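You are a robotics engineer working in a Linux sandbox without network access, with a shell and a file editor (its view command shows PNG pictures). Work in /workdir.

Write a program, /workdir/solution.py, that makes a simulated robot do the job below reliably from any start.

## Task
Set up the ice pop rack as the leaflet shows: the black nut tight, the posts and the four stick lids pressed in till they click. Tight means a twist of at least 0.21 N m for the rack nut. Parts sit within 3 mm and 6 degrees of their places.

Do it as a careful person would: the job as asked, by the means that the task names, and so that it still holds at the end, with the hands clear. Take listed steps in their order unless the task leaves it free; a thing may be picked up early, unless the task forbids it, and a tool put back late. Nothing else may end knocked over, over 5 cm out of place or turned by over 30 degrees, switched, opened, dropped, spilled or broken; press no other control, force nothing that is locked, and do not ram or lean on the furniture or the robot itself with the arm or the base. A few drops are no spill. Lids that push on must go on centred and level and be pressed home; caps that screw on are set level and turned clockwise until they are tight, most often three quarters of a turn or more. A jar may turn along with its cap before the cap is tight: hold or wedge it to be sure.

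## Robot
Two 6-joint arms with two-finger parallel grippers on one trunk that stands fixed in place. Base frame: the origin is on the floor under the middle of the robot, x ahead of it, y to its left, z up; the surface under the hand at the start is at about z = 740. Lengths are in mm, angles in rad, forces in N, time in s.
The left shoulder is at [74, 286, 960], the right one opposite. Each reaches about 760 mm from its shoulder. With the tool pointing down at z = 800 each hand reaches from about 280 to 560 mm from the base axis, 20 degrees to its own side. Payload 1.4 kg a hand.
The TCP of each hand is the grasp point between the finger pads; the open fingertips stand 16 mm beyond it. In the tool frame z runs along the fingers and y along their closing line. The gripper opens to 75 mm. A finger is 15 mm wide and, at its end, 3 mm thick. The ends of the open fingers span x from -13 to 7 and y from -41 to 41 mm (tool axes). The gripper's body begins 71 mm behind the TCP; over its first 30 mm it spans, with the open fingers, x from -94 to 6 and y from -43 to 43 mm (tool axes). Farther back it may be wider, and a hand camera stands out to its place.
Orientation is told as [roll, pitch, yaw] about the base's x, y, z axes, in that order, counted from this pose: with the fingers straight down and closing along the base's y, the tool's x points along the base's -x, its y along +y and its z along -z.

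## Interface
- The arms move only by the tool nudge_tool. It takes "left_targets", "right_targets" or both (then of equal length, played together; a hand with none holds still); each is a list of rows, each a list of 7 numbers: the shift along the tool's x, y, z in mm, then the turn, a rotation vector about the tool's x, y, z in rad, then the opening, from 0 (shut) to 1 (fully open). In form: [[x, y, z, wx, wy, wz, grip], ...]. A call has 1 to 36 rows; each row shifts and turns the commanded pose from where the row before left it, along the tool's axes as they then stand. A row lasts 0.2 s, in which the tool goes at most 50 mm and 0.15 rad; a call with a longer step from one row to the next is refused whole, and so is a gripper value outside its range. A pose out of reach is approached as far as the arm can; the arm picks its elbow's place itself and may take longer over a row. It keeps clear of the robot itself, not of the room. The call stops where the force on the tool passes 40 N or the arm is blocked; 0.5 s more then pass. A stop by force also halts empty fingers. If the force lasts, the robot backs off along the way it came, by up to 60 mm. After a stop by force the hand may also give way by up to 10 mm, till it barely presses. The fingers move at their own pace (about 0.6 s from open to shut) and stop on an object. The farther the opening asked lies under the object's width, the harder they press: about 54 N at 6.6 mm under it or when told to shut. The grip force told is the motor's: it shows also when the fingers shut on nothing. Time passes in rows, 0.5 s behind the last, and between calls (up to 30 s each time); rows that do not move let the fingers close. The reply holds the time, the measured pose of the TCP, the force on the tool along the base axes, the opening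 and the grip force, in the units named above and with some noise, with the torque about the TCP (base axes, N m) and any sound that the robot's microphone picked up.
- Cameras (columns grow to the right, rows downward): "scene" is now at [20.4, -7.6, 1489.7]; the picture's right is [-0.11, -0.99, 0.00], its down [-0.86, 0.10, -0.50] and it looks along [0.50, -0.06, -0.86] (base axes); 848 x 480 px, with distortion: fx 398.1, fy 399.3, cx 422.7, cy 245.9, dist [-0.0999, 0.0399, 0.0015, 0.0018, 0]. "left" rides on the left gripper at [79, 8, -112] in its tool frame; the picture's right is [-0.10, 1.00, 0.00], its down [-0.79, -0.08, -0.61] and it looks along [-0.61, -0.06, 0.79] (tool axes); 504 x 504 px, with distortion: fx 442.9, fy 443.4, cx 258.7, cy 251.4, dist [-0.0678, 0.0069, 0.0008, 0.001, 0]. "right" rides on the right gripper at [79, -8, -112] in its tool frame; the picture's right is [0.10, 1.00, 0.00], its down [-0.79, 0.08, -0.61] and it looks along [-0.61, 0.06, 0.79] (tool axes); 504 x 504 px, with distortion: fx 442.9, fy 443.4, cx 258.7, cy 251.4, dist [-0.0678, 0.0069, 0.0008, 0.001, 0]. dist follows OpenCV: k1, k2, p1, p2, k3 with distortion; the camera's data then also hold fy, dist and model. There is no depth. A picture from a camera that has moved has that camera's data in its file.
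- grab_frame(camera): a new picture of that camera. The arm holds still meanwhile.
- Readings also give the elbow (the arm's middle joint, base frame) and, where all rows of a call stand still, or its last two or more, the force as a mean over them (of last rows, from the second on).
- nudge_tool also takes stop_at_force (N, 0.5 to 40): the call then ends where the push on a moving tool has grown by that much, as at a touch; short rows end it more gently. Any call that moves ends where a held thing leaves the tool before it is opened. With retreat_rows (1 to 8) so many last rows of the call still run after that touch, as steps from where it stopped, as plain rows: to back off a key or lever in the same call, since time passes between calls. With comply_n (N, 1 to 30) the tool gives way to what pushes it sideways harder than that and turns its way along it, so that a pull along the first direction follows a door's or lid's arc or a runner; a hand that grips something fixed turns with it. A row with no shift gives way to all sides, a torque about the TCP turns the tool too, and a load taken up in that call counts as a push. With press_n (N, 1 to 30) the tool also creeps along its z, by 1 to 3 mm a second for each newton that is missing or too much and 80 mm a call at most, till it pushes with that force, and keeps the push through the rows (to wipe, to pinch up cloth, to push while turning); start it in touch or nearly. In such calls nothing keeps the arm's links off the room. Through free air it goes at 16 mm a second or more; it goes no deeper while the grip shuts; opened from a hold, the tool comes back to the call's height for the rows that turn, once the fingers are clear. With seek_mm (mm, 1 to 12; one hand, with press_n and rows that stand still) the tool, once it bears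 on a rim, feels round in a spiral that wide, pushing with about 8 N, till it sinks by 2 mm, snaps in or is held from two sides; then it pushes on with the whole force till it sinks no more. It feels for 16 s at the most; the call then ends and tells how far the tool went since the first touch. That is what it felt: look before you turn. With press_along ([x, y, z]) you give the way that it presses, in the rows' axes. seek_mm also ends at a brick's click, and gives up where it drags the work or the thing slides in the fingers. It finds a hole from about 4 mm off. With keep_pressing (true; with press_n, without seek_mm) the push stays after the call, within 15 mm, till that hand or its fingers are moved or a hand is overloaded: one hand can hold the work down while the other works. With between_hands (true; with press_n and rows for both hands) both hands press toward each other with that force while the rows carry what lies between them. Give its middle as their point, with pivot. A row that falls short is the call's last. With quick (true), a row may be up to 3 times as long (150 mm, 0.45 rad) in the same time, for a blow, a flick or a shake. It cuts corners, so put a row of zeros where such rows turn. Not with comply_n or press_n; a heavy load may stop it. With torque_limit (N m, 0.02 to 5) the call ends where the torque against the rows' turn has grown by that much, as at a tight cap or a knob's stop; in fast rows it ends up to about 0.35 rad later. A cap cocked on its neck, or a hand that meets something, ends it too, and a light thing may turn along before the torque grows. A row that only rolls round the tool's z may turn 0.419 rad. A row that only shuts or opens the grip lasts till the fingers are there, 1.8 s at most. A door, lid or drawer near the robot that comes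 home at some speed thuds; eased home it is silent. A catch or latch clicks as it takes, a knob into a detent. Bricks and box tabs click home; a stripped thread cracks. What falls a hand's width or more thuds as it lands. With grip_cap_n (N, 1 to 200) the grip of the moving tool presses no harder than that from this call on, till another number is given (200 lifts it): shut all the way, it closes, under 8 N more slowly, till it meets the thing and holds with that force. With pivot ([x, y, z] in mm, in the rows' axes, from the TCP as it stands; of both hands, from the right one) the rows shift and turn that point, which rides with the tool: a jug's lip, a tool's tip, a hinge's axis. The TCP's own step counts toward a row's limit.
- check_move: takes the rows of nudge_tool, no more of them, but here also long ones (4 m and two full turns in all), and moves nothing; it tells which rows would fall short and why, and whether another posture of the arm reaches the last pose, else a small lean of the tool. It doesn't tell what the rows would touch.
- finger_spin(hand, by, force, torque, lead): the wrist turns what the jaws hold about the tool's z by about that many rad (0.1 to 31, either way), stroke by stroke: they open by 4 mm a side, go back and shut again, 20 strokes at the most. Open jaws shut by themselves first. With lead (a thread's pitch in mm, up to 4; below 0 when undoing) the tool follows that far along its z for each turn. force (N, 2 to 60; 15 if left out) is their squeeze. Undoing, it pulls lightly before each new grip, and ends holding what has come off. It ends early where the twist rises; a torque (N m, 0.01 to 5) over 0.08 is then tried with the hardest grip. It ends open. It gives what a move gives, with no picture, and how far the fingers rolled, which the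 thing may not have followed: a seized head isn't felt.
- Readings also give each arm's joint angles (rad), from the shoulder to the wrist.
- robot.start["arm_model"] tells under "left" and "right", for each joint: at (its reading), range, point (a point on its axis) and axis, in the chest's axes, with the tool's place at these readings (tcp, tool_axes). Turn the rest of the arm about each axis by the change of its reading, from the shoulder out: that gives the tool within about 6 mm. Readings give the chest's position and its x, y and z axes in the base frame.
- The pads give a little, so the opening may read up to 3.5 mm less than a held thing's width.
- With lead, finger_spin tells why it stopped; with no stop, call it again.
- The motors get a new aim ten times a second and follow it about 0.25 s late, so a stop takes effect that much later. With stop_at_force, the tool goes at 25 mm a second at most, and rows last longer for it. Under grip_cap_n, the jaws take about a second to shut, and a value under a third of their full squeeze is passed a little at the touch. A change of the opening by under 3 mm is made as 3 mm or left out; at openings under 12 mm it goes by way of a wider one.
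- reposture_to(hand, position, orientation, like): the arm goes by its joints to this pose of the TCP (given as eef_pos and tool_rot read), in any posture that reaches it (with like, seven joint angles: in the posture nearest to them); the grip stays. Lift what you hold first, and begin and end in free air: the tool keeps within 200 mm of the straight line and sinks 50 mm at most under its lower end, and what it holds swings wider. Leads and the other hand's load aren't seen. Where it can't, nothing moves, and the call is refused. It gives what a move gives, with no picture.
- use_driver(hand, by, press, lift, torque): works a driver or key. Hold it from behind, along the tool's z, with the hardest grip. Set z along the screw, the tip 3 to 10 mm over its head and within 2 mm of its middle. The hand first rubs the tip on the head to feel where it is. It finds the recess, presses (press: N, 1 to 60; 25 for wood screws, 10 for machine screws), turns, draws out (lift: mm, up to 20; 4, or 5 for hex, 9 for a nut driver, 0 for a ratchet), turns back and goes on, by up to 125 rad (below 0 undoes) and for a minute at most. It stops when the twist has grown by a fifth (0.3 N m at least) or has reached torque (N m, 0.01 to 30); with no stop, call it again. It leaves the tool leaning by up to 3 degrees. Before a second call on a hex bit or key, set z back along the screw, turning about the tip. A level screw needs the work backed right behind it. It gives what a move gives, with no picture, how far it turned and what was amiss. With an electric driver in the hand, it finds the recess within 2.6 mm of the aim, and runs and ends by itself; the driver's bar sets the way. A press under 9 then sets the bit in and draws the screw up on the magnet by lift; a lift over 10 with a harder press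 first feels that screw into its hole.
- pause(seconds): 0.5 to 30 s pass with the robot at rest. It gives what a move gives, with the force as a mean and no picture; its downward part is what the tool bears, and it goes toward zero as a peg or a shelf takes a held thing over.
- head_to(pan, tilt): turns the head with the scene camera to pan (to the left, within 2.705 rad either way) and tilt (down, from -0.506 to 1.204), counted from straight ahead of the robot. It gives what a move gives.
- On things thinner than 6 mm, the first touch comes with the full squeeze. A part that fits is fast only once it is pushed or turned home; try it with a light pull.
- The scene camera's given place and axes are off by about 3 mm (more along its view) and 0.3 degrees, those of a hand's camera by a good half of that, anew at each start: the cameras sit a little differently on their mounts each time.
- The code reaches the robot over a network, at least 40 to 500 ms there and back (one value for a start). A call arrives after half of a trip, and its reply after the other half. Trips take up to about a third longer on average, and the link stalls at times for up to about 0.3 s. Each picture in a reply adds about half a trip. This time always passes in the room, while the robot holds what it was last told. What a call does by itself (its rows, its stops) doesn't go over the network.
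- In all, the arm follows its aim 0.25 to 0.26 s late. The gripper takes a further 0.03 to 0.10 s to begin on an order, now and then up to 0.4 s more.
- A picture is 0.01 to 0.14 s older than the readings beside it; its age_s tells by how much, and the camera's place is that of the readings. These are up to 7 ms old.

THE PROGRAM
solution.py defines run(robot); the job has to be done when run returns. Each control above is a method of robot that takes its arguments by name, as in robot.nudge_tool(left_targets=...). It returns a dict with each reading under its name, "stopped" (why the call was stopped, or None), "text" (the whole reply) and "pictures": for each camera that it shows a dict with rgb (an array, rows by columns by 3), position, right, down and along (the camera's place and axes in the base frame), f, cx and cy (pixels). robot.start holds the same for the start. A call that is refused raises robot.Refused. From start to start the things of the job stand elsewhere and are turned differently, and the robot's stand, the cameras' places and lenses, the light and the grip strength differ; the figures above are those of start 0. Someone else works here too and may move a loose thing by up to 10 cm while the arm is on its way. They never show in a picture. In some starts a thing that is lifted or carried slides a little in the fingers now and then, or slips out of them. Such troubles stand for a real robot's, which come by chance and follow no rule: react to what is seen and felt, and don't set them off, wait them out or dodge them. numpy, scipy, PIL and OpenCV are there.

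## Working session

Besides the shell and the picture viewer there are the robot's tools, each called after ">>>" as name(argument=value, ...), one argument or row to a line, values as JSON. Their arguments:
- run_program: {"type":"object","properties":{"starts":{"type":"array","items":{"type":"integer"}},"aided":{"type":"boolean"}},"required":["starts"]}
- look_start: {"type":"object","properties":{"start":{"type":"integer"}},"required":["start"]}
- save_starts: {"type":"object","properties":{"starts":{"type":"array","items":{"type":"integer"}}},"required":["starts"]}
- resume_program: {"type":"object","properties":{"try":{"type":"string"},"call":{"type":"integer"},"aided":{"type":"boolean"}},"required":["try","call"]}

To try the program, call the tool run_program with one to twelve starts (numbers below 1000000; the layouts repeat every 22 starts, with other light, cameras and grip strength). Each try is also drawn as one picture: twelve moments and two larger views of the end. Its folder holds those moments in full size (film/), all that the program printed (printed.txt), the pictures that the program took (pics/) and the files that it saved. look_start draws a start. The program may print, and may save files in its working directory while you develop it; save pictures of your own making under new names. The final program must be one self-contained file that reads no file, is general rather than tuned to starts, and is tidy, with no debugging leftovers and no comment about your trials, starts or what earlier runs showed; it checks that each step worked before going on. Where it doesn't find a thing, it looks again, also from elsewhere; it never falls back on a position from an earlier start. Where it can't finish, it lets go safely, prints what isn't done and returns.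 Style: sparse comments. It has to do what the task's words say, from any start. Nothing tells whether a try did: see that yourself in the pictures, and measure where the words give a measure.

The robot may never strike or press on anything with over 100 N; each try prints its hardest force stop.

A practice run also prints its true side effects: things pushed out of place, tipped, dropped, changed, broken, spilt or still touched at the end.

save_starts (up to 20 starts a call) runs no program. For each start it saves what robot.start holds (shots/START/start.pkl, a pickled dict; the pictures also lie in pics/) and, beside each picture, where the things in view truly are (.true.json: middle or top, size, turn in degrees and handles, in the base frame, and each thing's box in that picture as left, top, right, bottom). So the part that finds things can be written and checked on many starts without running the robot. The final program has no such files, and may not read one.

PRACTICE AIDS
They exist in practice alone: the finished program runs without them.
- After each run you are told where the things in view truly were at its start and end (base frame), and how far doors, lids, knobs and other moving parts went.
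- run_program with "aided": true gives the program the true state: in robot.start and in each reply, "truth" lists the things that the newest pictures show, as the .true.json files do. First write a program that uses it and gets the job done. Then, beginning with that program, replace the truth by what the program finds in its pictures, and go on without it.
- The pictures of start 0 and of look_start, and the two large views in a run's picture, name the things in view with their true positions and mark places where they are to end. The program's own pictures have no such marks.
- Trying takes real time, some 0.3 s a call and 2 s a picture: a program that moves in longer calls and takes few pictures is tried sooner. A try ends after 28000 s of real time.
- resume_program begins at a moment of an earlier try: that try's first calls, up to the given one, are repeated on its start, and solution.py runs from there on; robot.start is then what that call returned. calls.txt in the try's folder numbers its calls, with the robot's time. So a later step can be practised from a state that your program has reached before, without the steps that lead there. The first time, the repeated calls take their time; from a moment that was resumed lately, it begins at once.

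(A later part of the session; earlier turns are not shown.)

```bash
cd /workdir; wc -l src/* dev/*.py
```

```text
   178 src/a_geometry.py
   207 src/b_shapes.py
   176 src/c_arm.py
   106 src/d_space.py
   259 src/e_view.py
   300 src/f_world.py
   209 src/g_plan.py
    10 dev/armfit.py
    50 dev/ba.py
    49 dev/ba2.py
    20 dev/c1.py
    11 dev/c2.py
    33 dev/cal2.py
    19 dev/cal3.py
    39 dev/cal4.py
     8 dev/cal5.py
     1 dev/calfix.py
    23 dev/exp1.py
    39 dev/exp2.py
    23 dev/exp3.py
    23 dev/exp4.py
    23 dev/exp5.py
    59 dev/exp6.py
    19 dev/g1.py
    32 dev/g2.py
    32 dev/geo.py
    12 dev/h.py
    50 dev/kin.py
    22 dev/kin0.py
     9 dev/mont.py
    72 dev/mot0.py
    43 dev/p1.py
    14 dev/sv.py
   107 dev/t.py
     6 dev/truth.py
    12 dev/v1.py
    21 dev/v10.py
    23 dev/v2.py
    21 dev/v3.py
    11 dev/v4.py
    24 dev/v5.py
    15 dev/v6.py
    20 dev/v7.py
    27 dev/v8.py
     8 dev/v9.py
    83 dev/vis0.py
    54 dev/x5.py
    67 dev/x_look.py
  2669 total
```

```bash
cd /workdir; cat src/a_geometry.py src/b_shapes.py
```

```text
"""Sets up the ice pop rack: posts, plate, nut, molds and lids, in the leaflet's order.

The hand cameras find the parts by fitting their shapes to edges; the same fits calibrate the arms.
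Lengths are in mm, angles in rad, poses are 4 x 4 matrices.
"""

import heapq
from collections import namedtuple
from functools import cache, cached_property

import cv2
import numpy as np
from scipy.linalg import block_diag
from scipy.spatial.transform import Rotation

TABLE = 740.0
DOWN = np.diag([-1.0, 1.0, -1.0, 1.0])
X, Y, Z = range(3)
rad = np.radians
norm = np.linalg.norm


class Setback(Exception):
    """A step did not work and has to be planned again."""


# ---------------------------------------------------------------- poses


def identity(shape):
    return np.broadcast_to(np.eye(4), shape + (4, 4)).copy()


def spin(axis, angle):
    m = identity(np.shape(angle))
    i, j = (axis + 1) % 3, (axis + 2) % 3
    m[..., i, i] = m[..., j, j] = np.cos(angle)
    m[..., j, i] = np.sin(angle)
    m[..., i, j] = -m[..., j, i]
    return m


def shift(x=0.0, y=0.0, z=0.0):
    m = identity(np.broadcast(x, y, z).shape)
    m[..., X, 3], m[..., Y, 3], m[..., Z, 3] = x, y, z
    return m


def inv(m):
    out = identity(m.shape[:-2])
    out[..., :3, :3] = np.swapaxes(m[..., :3, :3], -1, -2)
    out[..., :3, 3:] = -out[..., :3, :3] @ m[..., :3, 3:]
    return out


def apply(m, points):
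    if np.ndim(points) == 1:
        return m[..., :3, :3] @ points + m[..., :3, 3]
    return points @ np.swapaxes(m[..., :3, :3], -1, -2) + m[..., None, :3, 3]


def twist(v):
    """The pose with shift v[:3] and rotation vector v[3:]."""
    v = np.array(v, float)
    m = identity(v.shape[:-1])
    m[..., :3, :3] = Rotation.from_rotvec(v[..., 3:]).as_matrix()
    m[..., :3, 3] = v[..., :3]
    return m


def untwist(m):
    return np.concatenate([m[..., :3, 3], Rotation.from_matrix(m[..., :3, :3]).as_rotvec()], -1)


def apart(a, b):
    """Distance and angle between two poses."""
    v = untwist(inv(a) @ b)
    return norm(v[..., :3], axis=-1), norm(v[..., 3:], axis=-1)


def about(point, m):
    return shift(*point) @ m @ shift(*-np.asarray(point))


def unit(v):
    return v / (norm(v, axis=-1, keepdims=True) + 1e-9)


def align(a, b):
    """The least turn that takes the direction a to b."""
    axis = np.cross(a, b)
    return twist([0, 0, 0, *unit(axis) * np.arctan2(norm(axis), np.dot(a, b))])


def heading(m):
    return np.arctan2(m[Y, X], m[X, X])


def lean(m):
    return np.arccos(np.clip(m[..., Z, Z], -1, 1))


def lattice(*axes):
    return [a.ravel() for a in np.meshgrid(*axes, indexing="ij")]


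# ---------------------------------------------------------------- arm kinematics

UPPER_ARM, FOREARM, ELBOW_BEND, WRIST_DROP = 264.0, np.hypot(245, 60), np.arctan2(60, 245), 74.0
WRIST = np.array([-44.0, 0.0, -166.3])
JOINT_AXES = (Z, Y, Y, Y, X, Z)
LOW = np.array([-2.2, -1.2, ELBOW_BEND + 0.12, -1.535, 0.035, -2.059])
HIGH = np.array([1.9, 2.059, 2.9, 1.535, 3.106, 2.059])


def shoulder(side):
    return np.array([60.0, 300.0 * side, 960.0])


def chain(side, q):
    """The frames of the six joints and of the tool."""
    q = np.moveaxis(q, -1, 0)
    links = (
        spin(Z, -side * q[0]),
        shift(x=20) @ spin(Y, q[1]),
        shift(z=UPPER_ARM) @ spin(Y, q[2] - np.pi / 2),
        shift(245, 0, 60) @ spin(Y, q[3] - np.pi / 2),
        shift(z=-WRIST_DROP) @ spin(X, side * (q[4] - np.pi / 2)),
        spin(Z, side * q[5]),
        DOWN @ shift(*-WRIST),
    )
    frames = [shift(*shoulder(side))]
    for link in links:
        frames.append(frames[-1] @ link)
    return np.stack(frames[1:], -3)


def joint_lines(side, frames):
    signs = (-side, 1, 1, 1, side, side)
    axes = np.stack([signs[j] * frames[..., j, :3, a] for j, a in enumerate(JOINT_AXES)], -2)
    return frames[..., :6, :3, 3], axes


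def solve(side, pose):
    """Joint angles for tool poses; a pose out of reach gets an elbow angle under its range."""
    w = apply(pose, WRIST) - shoulder(side)
    azimuth = np.arctan2(w[..., Y], w[..., X])
    m = spin(Z, -azimuth) @ pose @ DOWN
    pitch = np.arctan2(m[..., 0, 2], m[..., 2, 2])
    roll = np.arcsin(np.clip(-m[..., 1, 2], -1, 1))
    yaw = np.arctan2(m[..., 1, 0], m[..., 1, 1])
    x = np.hypot(w[..., X], w[..., Y]) - 20 + WRIST_DROP * np.sin(pitch)
    z = w[..., Z] + WRIST_DROP * np.cos(pitch)
    cosine = (x * x + z * z - UPPER_ARM**2 - FOREARM**2) / (2 * UPPER_ARM * FOREARM)
    elbow = np.arccos(np.clip(cosine, -1, 1))
    q2 = np.arctan2(x, z) - np.arctan2(FOREARM * np.sin(elbow), UPPER_ARM + FOREARM * np.cos(elbow))
    q3 = elbow + ELBOW_BEND - (cosine > 1)
    q4 = (pitch - q2 - q3) % (2 * np.pi) - np.pi
    return np.stack([-side * azimuth, q2, q3, q4, np.pi / 2 + side * roll, side * yaw], -1)


def slack(q):
    return np.minimum(q - LOW, HIGH - q).min(-1)


def gravity_torques(side, q):
    """What the links' weight puts on the joints, in N m."""
    frames = chain(side, q)
    p, axes = joint_lines(side, frames)
    hand = apply(frames[..., 6, :, :], np.array([-35.0, 0, -100]))
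    centres = [(p[..., j, :] + p[..., j + 1, :]) / 2 for j in (1, 2, 3)] + [p[..., 4, :], hand]
    torques = np.zeros(np.shape(q))
    for j, (centre, mass) in enumerate(zip(centres, (1.2, 1.0, 0.45, 0.4, 0.8)), 2):
        moment = np.cross(centre[..., None, :] - p, [0, 0, -0.00981 * mass])
        torques[..., :j] += (moment * axes).sum(-1)[..., :j]
    return torques


# ---------------------------------------------------------------- shapes

RING = 24

# A prism or cone along z; a section is a radius or (half length, half width, corner radius).
Block = namedtuple("Block", "z0 z1 section top x y hole", defaults=(None, 0.0, 0.0, False))


def half_sizes(section):
    return np.array((section,) * 3 if np.isscalar(section) else section, float)


def ring(section):
    a, b, r = half_sizes(section)
    n = RING // 4
    if a == b == r:
        t, a, b, r = (np.arange(n) + 0.5) / n * np.pi / 2, *[r * 1.005] * 3
    else:
        t = np.linspace(0, np.pi / 2, n)
    quarter = np.c_[a - r + r * np.cos(t), b - r + r * np.sin(t)]
    return np.vstack([quarter, quarter[::-1] * [-1, 1], -quarter, quarter[::-1] * [1, -1]])


def moved(blocks, x, z):
    return [b._replace(z0=b.z0 + z, z1=b.z1 + z, x=b.x + x) for b in blocks]


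def hole(z0, z1, section, x=0.0, y=0.0):
    return Block(z0, z1, section, None, x, y, True)


def tube(z0, z1, outer, inner, x=0.0, y=0.0):
    return [Block(z0, z1, outer, None, x, y), hole(z0, z1, inner, x, y)]


Outline = namedtuple("Outline", "points tangents middles weights")


class Shape:
    def __init__(self, blocks):
        self.blocks = blocks
        self.holes = np.array([b.hole for b in blocks])
        self.rings = np.array([
            [np.c_[ring(section) + (b.x, b.y), np.full(RING, z)]
             for z, section in ((b.z0, b.section), (b.z1, b.top or b.section))]
            for b in blocks
        ])
        low, high = self.rings[:, 0], self.rings[:, 1]
        sides = unit(np.cross(np.roll(low + high, -1, 1) - low - high, high - low))
        caps = np.broadcast_to([[0, 0, -1.0], [0, 0, 1.0]], (len(blocks), 2, 3))
        self.normals = np.concatenate([sides, caps], 1)
        self.offsets = np.c_[(sides * low).sum(-1), -low[:, 0, Z], high[:, 0, Z]]
        self.middles = self.rings.mean((1, 2))
        self.radii = norm(self.rings - self.middles[:, None, None], axis=-1).max((1, 2))
        self.hulls = self.rings[~self.holes].reshape(-1, 2 * RING, 3)
        self.corners = self.hulls.reshape(-1, 3)
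        self.middle = (self.corners.min(0) + self.corners.max(0)) / 2
        self.radius = norm(self.corners - self.middle, axis=1).max()

    def hides(self, points, eye):
        """Which points the shape hides from the eye."""
        rays = eye - points
        to_middle = self.middles - points[:, None]
        along = np.maximum(np.einsum("nsk,nk->ns", to_middle, unit(rays)), 0)
        n, s = np.nonzero(((to_middle**2).sum(-1) - along**2 < self.radii**2) & ~self.holes)
        height = np.einsum("mfk,mk->mf", self.normals[s], points[n]) - self.offsets[s] + 0.1
        slope = np.einsum("mfk,mk->mf", self.normals[s], rays[n])
        t = -height / np.where(np.abs(slope) < 1e-9, 1e-9, slope)
        enters = np.where(slope < 0, t, 0).max(1, initial=0)
        hidden = np.zeros(len(points), bool)
        hidden[n[enters < np.where(slope < 0, 1, t).min(1, initial=1)]] = True
        return hidden

    def clearance(self, balls):
        """Roughly how far the balls stay from each solid block."""
        solid = ~self.holes
        heights = np.einsum("sfk,...nk->...nsf", self.normals[solid], balls[..., :3]) - self.offsets[solid]
        return (heights.max(-1) - balls[..., 3:]).min(-2)

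    def outline(self, eye, step):
        """Points on the edges that face the eye, step rad apart; creases weigh less than contours."""
        front = self.normals @ eye > self.offsets
        sides, caps, solid = front[:, None, :RING], front[:, RING:, None], ~self.holes[:, None, None]
        rims = np.where(solid, np.where(sides & caps, 0.4, sides | caps), 0.7 * caps)
        uprights = (sides != np.roll(sides, 1, -1)) & solid
        weights = np.concatenate([rims, uprights], 1)
        starts = np.concatenate([self.rings, self.rings[:, :1]], 1)[weights > 0]
        ends = np.concatenate([np.roll(self.rings, -1, 2), self.rings[:, 1:]], 1)[weights > 0]
        lengths = norm(unit(starts - eye) - unit(ends - eye), axis=1)
        total = np.cumsum(lengths)
        marks = np.arange(step / 2, total[-1], step)
        e = np.searchsorted(total, marks)
        points = ends[e] + (starts - ends)[e] * ((total[e] - marks) / lengths[e])[:, None]
        block = np.nonzero(weights)[0][e]
        middles = np.where(self.holes[block, None], 2 * points - self.rings[block, 1].mean(1), self.middles[block])
        return Outline(points, unit(ends - starts)[e], middles, weights[weights > 0][e])

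    @cached_property
    def slices(self):
        """The blocks cut into short pieces."""
        pieces = []
        for low, high in self.rings[~self.holes]:
            cuts = np.linspace(low, high, int((high[0, Z] - low[0, Z]) / 9) + 2)
            pieces += [np.vstack(pair) for pair in zip(cuts, cuts[1:])]
        return np.array(pieces)

    @cached_property
    def balls(self):
        """Small balls (x, y, z, radius) on the skin."""
        points = []
        for piece in self.slices.reshape(-1, RING, 3):
            for a, b in zip(piece, np.roll(piece, -1, 0)):
                points += list(np.linspace(a, b, int(norm(b - a) / 8) + 1, endpoint=False))
        points = np.array(points)
        points = points[np.unique(np.round(points / 10), axis=0, return_index=True)[1]]
        return np.c_[points, np.full(len(points), 1.0)]


BOTH = (-1, 1)
POST_X, ROUND_X, FLAT_X = 142.0, 54.0, 103.0
BOARD, REST = 7.7, 14.0
HOLDERS = ((0.0, -80.0), (-50.0, -80.0))
TUBES = [(36.0 * s, 48.0 * t) for s in BOTH for t in BOTH]

SHAPES = {kind: Shape(blocks) for kind, blocks in {
    "base": [Block(0, BOARD, (165, 55, 14.4)), Block(BOARD, 88, 7.7), Block(88, 106, 3.9)]
    + [b for s in BOTH for b in tube(BOARD, 21, 12, 6.4, s * POST_X)],
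    "plate": tube(0, 5, (156, 28, 8.7), 4.5) + [
        hole(0, 5, section, s * x) for s in BOTH
        for x, section in ((POST_X, 4.9), (ROUND_X, 16.5), (FLAT_X, (11.5, 20.3, 0.3)))],
    "plate rest": [Block(0, 5, (100, 6, 0.3))] + [Block(0, REST, (5, 28, 0.3), x=80 * s) for s in BOTH],
    "mold board": [Block(0, BOARD, (80, 125, 12.4))]
    + [b for s in BOTH for b in tube(BOARD, 29.6, 19, 15.8, 39 * s, 79.2)]
    + [b for s in BOTH for b in tube(BOARD, 29.6, (14, 23, 0.3), (10, 19, 0.3), 38 * s)]
    + [b for at in HOLDERS for b in tube(BOARD, 19.5, 9.5, 6.5, *at)],
    "lid board": [Block(0, BOARD, (75, 95, 12))] + [b for at in TUBES for b in tube(BOARD, 66, 10.9, 6.3, *at)],
    "post": [Block(0, 11, 5.9), Block(11, 78, 8.8), Block(78, 87.5, 4.4)],
    "nut": tube(0, 5, 9, 4.2) + tube(5, 22, 14.4, 4.2),
    "round mold": [Block(0, 76, 12.5, 16.5), *tube(76, 88, 20, 14)],
    "flat mold": [Block(0, 76, (8, 16.9, 3.5), (11.4, 19.8, 3.5)), *tube(76, 88, (15, 23.7, 5.7), (8.8, 17.6, 0.6))],
    "round lid": [Block(-49.7, 1.2, 3.1), Block(1.2, 7.1, 13), Block(7.1, 10.9, 20.9), Block(10.9, 50, 7)],
    "flat lid": [Block(-49.6, 1.2, (1.5, 5, 0.6)), Block(1.2, 7.1, (7.7, 16.9, 0.6)),
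                 Block(7.1, 11, (15.9, 24.8, 6.9)), Block(11, 50.2, (3, 8.9, 1))],
}.items()}

COUNTS = {"post": 2, "plate": 1, "nut": 1, "round mold": 2, "flat mold": 2, "round lid": 2, "flat lid": 2}
TINTS = {"post": "grey", "nut": "black", "round mold": "pink", "flat mold": "teal", "round lid": "yellow",
         "flat lid": "orange"}


def is_round(kind):
    return np.isscalar(SHAPES[kind].blocks[0].section)


@cache
def rests(kind):
    """The poses in which a part can rest on the plane z = 0."""
    poses = []
    for face in spin(Z, np.array([0.0] if is_round(kind) else [0, np.pi / 2])):
        corners = apply(face, SHAPES[kind].corners)
        profile = cv2.convexHull(np.float32(corners[:, [X, Z]]))[:, 0]
        for a, b in zip(profile, np.roll(profile, -1, 0)):
            if norm(b - a) > 15 and a[0] + b[0] > -0.1:
                pose = spin(Y, np.arctan2(*(b - a)[::-1])) @ face
                poses.append(shift(z=-apply(pose, SHAPES[kind].corners)[:, Z].min()) @ pose)
    return poses


def headings(kind, rest, count):
    """The turns about the vertical that make a resting part look different."""
    turns = np.arange(count) * 2 * np.pi / count
    return turns if abs(rest[Z, Z]) < 0.99 else turns[:1 if is_round(kind) else count // 2]


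# A finger from its tip back: z, x of its back edge, thickness. Its front edge is at x = 8.
FINGER = np.array([(16, -7, 3), (10, -13, 4.5), (0, -22, 7), (-20, -40, 12.5), (-38, -65, 18), (-50, -100, 22),
                   (-62, -100, 26)], float)


def finger_balls():
    balls = []
    for z in (14.5, 10, 4, -3, -12, -23, -36, -51):
        back, thickness = (np.interp(-z, -FINGER[:, 0], FINGER[:, k]) for k in (1, 2))
        r = thickness / 2
        count = int((8 - back) / max(7, 2 * r)) + 2
        balls += [(x, r, z, r) for x in np.linspace(back + r, 8 - r, count)]
    return np.array(balls)


FINGER_BALLS = finger_balls()
HAND_BALLS = np.array(
    [(x, y, -74, 12) for x in (-84, -63, -42, -21, -1) for y in (-35, -12, 12, 35)]
    + [(-44, 0, z, 31) for z in (-112, -140, -170)] + [(-80, y, -98, 15) for y in (-18, 18)]
    + [(x, 0, -122, 9) for x in (0, 20, 40, 60)] + [(88, y, -122, 17) for y in (-8, 8)], float)
ARM_BALLS = ((2, (150, 0, 55), 34), (2, (200, 0, 60), 34), (3, (0, 0, 0), 42), (3, (66, 0, -WRIST_DROP), 36))


def hand_balls(width):
    finger = FINGER_BALLS + [0, width / 2, 0, 0]
    return np.vstack([finger, finger * [1, -1, 1, 1], HAND_BALLS])


def carry(pose, balls):
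    points = apply(pose, balls[:, :3])
    return np.concatenate([points, np.broadcast_to(balls[:, 3:], points.shape[:-1] + (1,))], -1)
```

```bash
cd /workdir; cat src/c_arm.py src/d_space.py
```

```text
# ---------------------------------------------------------------- arms

OPEN = 75.0
PARKED = np.array([-0.9, -0.1, 1.9, 1.2, np.pi / 2, 0.0])

# How an arm truly differs from its readings: its mount, joint zeros, sag under weight, the camera's
# mount, and a remainder that holds only near the posture of the last picture.
MOUNT, ZEROS, SAG, LENS, LOCAL = slice(0, 6), slice(6, 12), slice(12, 16), slice(16, 22), slice(22, 28)
ERROR_MEAN = np.r_[0, 0, 0, 0, -0.012, 0, np.zeros(6), 0.0007, 0.002, 0.009, 0.016, 0, 0, -1, np.zeros(9)]
ERROR_SPREAD = np.r_[11, 8, 8, rad([0.4, 0.5, 0.4]), rad([0.7, 0.7, 0.7, 3.2, 3.2, 3.2]), 0.0005, 0.002, 0.005, 0.008,
                     1.2, 1.2, 1.2, rad([0.2] * 3), 0.7, 0.7, 0.7, rad([0.16] * 3)]
JOINT_GIVE = rad([0.13, 0.13, 0.13, 3.5, 3.5, 3.5])  # per N m


def camera_pose(picture):
    u, _, v = np.linalg.svd(np.c_[picture["right"], picture["down"], picture["along"]])
    pose = shift(*picture["position"])
    pose[:3, :3] = u @ v
    return pose


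def straight(a, b):
    """Closely spaced poses from a to b."""
    v = untwist(inv(a) @ b)
    return a @ twist(np.linspace(0, 1, int(max(norm(v[:3]) / 2, norm(v[3:]) / 0.006)) + 25)[:, None] * v)


def paced(poses, step):
    """Picks rows from closely spaced poses: at most step mm apart, easing in and out."""
    distance, angle = apart(poses[:-1], poses[1:])
    effort = np.r_[0, np.cumsum(np.maximum(distance, angle * 330))] / step
    if effort[-1] < 0.5:
        return poses[-1:]
    shares = np.cumsum([0.5] + [1] * int(np.ceil(max(effort[-1] - 1.4, 0))) + [0.6, 0.3])
    return poses[np.minimum(np.searchsorted(effort, effort[-1] * shares / shares[-1] - 1e-9), len(poses) - 1)]


def between(a, b, step):
    return np.linspace(a, b, int(np.abs(b - a).max() / step) + 2)


class Arm:
    def __init__(self, robot, name):
        self.robot, self.name, self.side = robot, name, 1 if name == "left" else -1
        self.slot = np.arange(len(ERROR_MEAN)) + (name == "right") * len(ERROR_MEAN)
        self.heard, self.held = "", None
        self.read(robot.start)
        self.command, self.lead, self.opening = self.pose, np.eye(4), OPEN
        self.lens = robot.start["pictures"][name]
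        self.lens_mount = inv(self.pose) @ camera_pose(self.lens)
        self.error, self.anchor = ERROR_MEAN.copy(), self.q

    def read(self, reply):
        self.pose = shift(*reply[self.name + "_eef_pos"])
        self.pose[:3, :3] = Rotation.from_euler("xyz", reply[self.name + "_tool_rot"]).as_matrix() @ DOWN[:3, :3]
        self.q = solve(self.side, self.pose)
        self.force = np.array(reply[self.name + "_ft_force"], float)
        self.torque = np.array(reply[self.name + "_torque"], float)
        self.width = reply[self.name + "_grip_width"]
        self.stopped = reply.get("stopped") or ""
        self.heard += " ".join(line for line in reply.get("text", "").split("\n") if line.startswith("heard"))

    def mount(self):
        return about(shoulder(self.side), twist(self.error[MOUNT]))

    def sag(self, q):
        return np.r_[0, self.error[SAG], 0] * gravity_torques(self.side, q)

    def frames(self, q):
        return self.mount() @ chain(self.side, q + self.error[ZEROS])

    def nearness(self, q):
        return np.exp(-norm(q - self.anchor) / 0.8)

    def local(self, q):
        return self.lens_mount @ twist(self.nearness(q) * self.error[LOCAL]) @ inv(self.lens_mount)

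    def tool(self, q=None):
        """The true pose of the tool at the joint readings q."""
        q = self.q if q is None else q
        return self.frames(q + self.sag(q))[6] @ self.local(q)

    def eye(self):
        """The camera's pose in the tool's frame."""
        return self.lens_mount @ twist(self.error[LENS])

    def sensitivity(self, q, point):
        """How each of the errors shifts and turns a point that rides with the camera."""
        def turning(centres, axes):
            return np.c_[np.cross(axes, point - centres), axes].T

        def floating(pose):
            return np.c_[np.r_[pose[:3, :3], np.zeros((3, 3))], turning(pose[:3, 3], pose[:3, :3].T)]

        joints, camera = turning(*joint_lines(self.side, self.frames(q))), floating(self.tool(q) @ self.eye())
        sagging = (joints * gravity_torques(self.side, q))[:, 1:5]
        return np.c_[floating(shift(*shoulder(self.side))), joints, sagging, camera, camera]

    def rough_joints(self, tools):
        return solve(self.side, inv(self.mount()) @ tools) - self.error[ZEROS]

    def joints(self, tool):
        """The joint readings at which the tool truly has this pose."""
        q = self.rough_joints(tool)
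        for _ in range(2):
            q = self.rough_joints(tool @ inv(self.local(q))) - self.sag(q)
        return q

    def balls(self, q, hand):
        """Balls round the forearm and wrist, and those of hand (given in the tool's frame)."""
        frames = self.frames(q)
        parts = [carry(frames[..., k, :, :], np.array([[*at, r]])) for k, at, r in ARM_BALLS]
        return np.concatenate(parts + [carry(frames[..., 6, :, :], hand)], -2)

    def hand(self):
        """Balls round the hand and what it holds."""
        balls = hand_balls(self.width)
        return np.vstack([balls, carry(self.held.pose, self.held.shape.balls)]) if self.held else balls

    def play(self, poses, **options):
        """Commands these poses, one to a row. False if the move was stopped."""
        for first in range(0, len(poses), 36):
            goals = np.array(poses[first:first + 36])
            steps = untwist(inv(np.array([self.command, *goals[:-1]])) @ goals)
            rows = [[*step, self.opening / OPEN] for step in steps.tolist()]
            self.read(self.robot.nudge_tool(**{self.name + "_targets": rows}, **options))
            self.command = self.pose if self.stopped else goals[-1]
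            if self.stopped:
                return False
        return True

    def travel(self, route):
        legs = [chain(self.side, between(a, b, 0.004))[:, 6] for a, b in zip([self.q, *route], route)]
        fading = np.linspace(1, 0, len(legs[0]))[:, None] * untwist(inv(legs[0][0]) @ self.command)
        legs[0] = legs[0] @ twist(fading)
        return self.play([pose for leg in legs for pose in paced(leg, 42)])

    def settle(self):
        """Notes how far the command has to lead the tool in free air."""
        self.lead = inv(self.pose) @ self.command

    def command_for(self, tool):
        return chain(self.side, self.joints(tool))[6] @ self.lead

    def slide(self, tool, step=20, **options):
        """Leads the command straight to a true pose, whatever holds the tool back."""
        return self.play(paced(straight(self.command, self.command_for(tool)), step), **options)

    def reach(self, tool, step=20, within=8.0):
        """Goes straight to a true pose in free air, and corrects until it is about that close."""
        for _ in range(4):
            distance, angle = apart(self.tool(), tool)
            if distance + 90 * angle < within:
                break
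            self.settle()
            if not self.slide(tool, step):
                raise Setback(f"the {self.name} arm was stopped: {self.stopped}")
        self.settle()
        if apart(self.tool(), tool)[0] > within + 5:
            raise Setback(f"the {self.name} arm falls short")

    def relax(self):
        """Takes back the push of a tool that is in touch."""
        self.play(paced(straight(self.command, self.pose @ self.lead), 8))

    def grip(self, opening, force=200):
        self.opening = float(np.clip(opening, 0, OPEN))
        self.play([self.command], grip_cap_n=force)

    def yielding(self, q, force):
        """How far the joints give when the tool pushes with this force."""
        frames = chain(self.side, q)
        points, axes = joint_lines(self.side, frames)
        return JOINT_GIVE * (np.cross(frames[..., 6:, :3, 3] - points, force) * axes).sum(-1) / 1000


# ---------------------------------------------------------------- free space

CELL = 2.5
CORNER = np.array([-120.0, -880.0])
GRID = (440, 704)
CELLS = np.stack(np.meshgrid(*[np.arange(n) * CELL + c for n, c in zip(GRID, CORNER)], indexing="ij"), -1)
GROWTH = [cv2.getStructuringElement(shape, (3, 3)) for shape in (cv2.MORPH_RECT, cv2.MORPH_CROSS)]


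def cell_of(points):
    index = ((points[..., :2] - CORNER) / CELL + 0.5).astype(np.int32)
    return np.clip(index[..., 0], 0, GRID[0] - 1), np.clip(index[..., 1], 0, GRID[1] - 1)


def robot_heights():
    x, y = CELLS[..., X], CELLS[..., Y]
    heights = np.full(GRID, TABLE, np.float32)
    heights[(x < 164) & (np.abs(y) < 460)] = 858
    heights[np.hypot(x - 60, np.abs(y) - 300) < 55] = 1010
    heights[np.hypot(x + 30, y) < 70] = 1600
    return heights


def blind_heights():
    """What to keep clear of before anything has been seen."""
    return np.maximum(robot_heights(), np.float32(np.where(CELLS[..., X] > 600, 1030, 880 * (CELLS[..., X] > 170))))


def stamp(heights, shape, pose):
    """Raises the height map to the top of a shape."""
    pieces = apply(pose, shape.slices.reshape(-1, 3)).reshape(shape.slices.shape)
    layer = np.zeros(GRID, np.float32)
    for piece in pieces[np.argsort(pieces[..., Z].max(1))]:
        hull = cv2.convexHull(np.int32((piece[:, 1::-1] - CORNER[::-1]) / CELL * 16))
        cv2.fillConvexPoly(layer, hull, float(piece[:, Z].max()), shift=4)
    return np.maximum(heights, layer)


class Space:
    """A height map of the obstacles, grown sideways in steps of one cell."""

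    def __init__(self, heights):
        levels = [np.int16(np.round(heights * 10))]
        for k in range(26):
            levels.append(cv2.dilate(levels[-1], GROWTH[k % 2]))
        self.levels = np.array(levels)

    def gap(self, balls, margin):
        """The least height of the balls over whatever lies within margin of them."""
        level = np.minimum((balls[..., 3] + margin) / CELL + 0.3, len(self.levels) - 1).astype(np.int32)
        return (balls[..., Z] - balls[..., 3] - self.levels[(level, *cell_of(balls))] / 10).min(-1)

    def in_sight(self, points, eyes):
        rise = np.array([12.0, 25, 40, 60, 80, 105, 130])[:, None]
        rays = (eyes - points)[..., None, :]
        steps = points[..., None, :] + rays * rise / np.maximum(rays[..., Z:], 150)
        return (steps[..., Z] * 10 > self.levels[0][cell_of(steps)]).all(-1)

    def route(self, arm, goal, hand, rng):
        """Postures that lead the arm to goal, clear of the obstacles; None if there are none."""
        ends = np.array([arm.q, goal])
        nodes = list(ends)
        for q in ends:
            tool = arm.frames(q)[6]
            inward = unit((shoulder(arm.side) - tool[:3, 3]) * [1, 1, 0])
            high = np.array([q[0], 0.1, 1.45, 0.9, np.pi / 2, q[5]])
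            nodes += [q + share * (high - q) for share in (0.25, 0.5, 1)]
            nodes += [arm.rough_joints(shift(*inward * pull + [0, 0, up]) @ tool)
                      for up, pull in ((35, 0), (80, 0), (80, 50), (140, 30))]
        for margin, extra in ((14, 0), (14, 14), (7, 14)):
            nodes += [ends[rng.integers(2)] + rng.normal(0, 0.3, 6) for _ in range(extra)]
            usable = nodes[:2] + [q for q in nodes[2:] if slack(q) > 0.05 and self.gap(arm.balls(q, hand), margin) > margin]
            route = self.cheapest(arm, usable, hand, margin)
            if route:
                return route
        return None

    def cheapest(self, arm, nodes, hand, margin):
        ends = arm.balls(np.array(nodes[:2]), hand)
        tight = np.minimum(self.gap(ends[:, :, None], 0), 0) - 0.5

        def free(a, b):
            balls = arm.balls(between(a, b, 0.025), hand)
            moved_by = norm(balls[:, None, :, :3] - ends[..., :3], axis=-1)
            needed = np.minimum((0.25 * moved_by - 2).min(1), margin)
            least = (0.25 * moved_by - 2 + tight).min(1)
            return (self.gap(balls[:, :, None], np.maximum(needed, 0)[..., None]) > np.minimum(least, margin)).all()

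        def cost(a, b):
            return norm((nodes[a] - nodes[b]) * [1.5, 1.2, 1, 0.8, 0.8, 0.6]) + 0.15

        queue, settled = [(0.0, 0.0, (0,))], set()
        while queue:
            _, spent, path = heapq.heappop(queue)
            at = path[-1]
            if at in settled or (len(path) > 1 and not free(nodes[path[-2]], nodes[at])):
                continue
            if at == 1:
                return [nodes[k] for k in path[1:]]
            settled.add(at)
            for k in set(range(len(nodes))) - settled:
                total = spent + cost(at, k)
                heapq.heappush(queue, (total + (cost(k, 1) if k != 1 else 0), total, path + (k,)))
        return None
```

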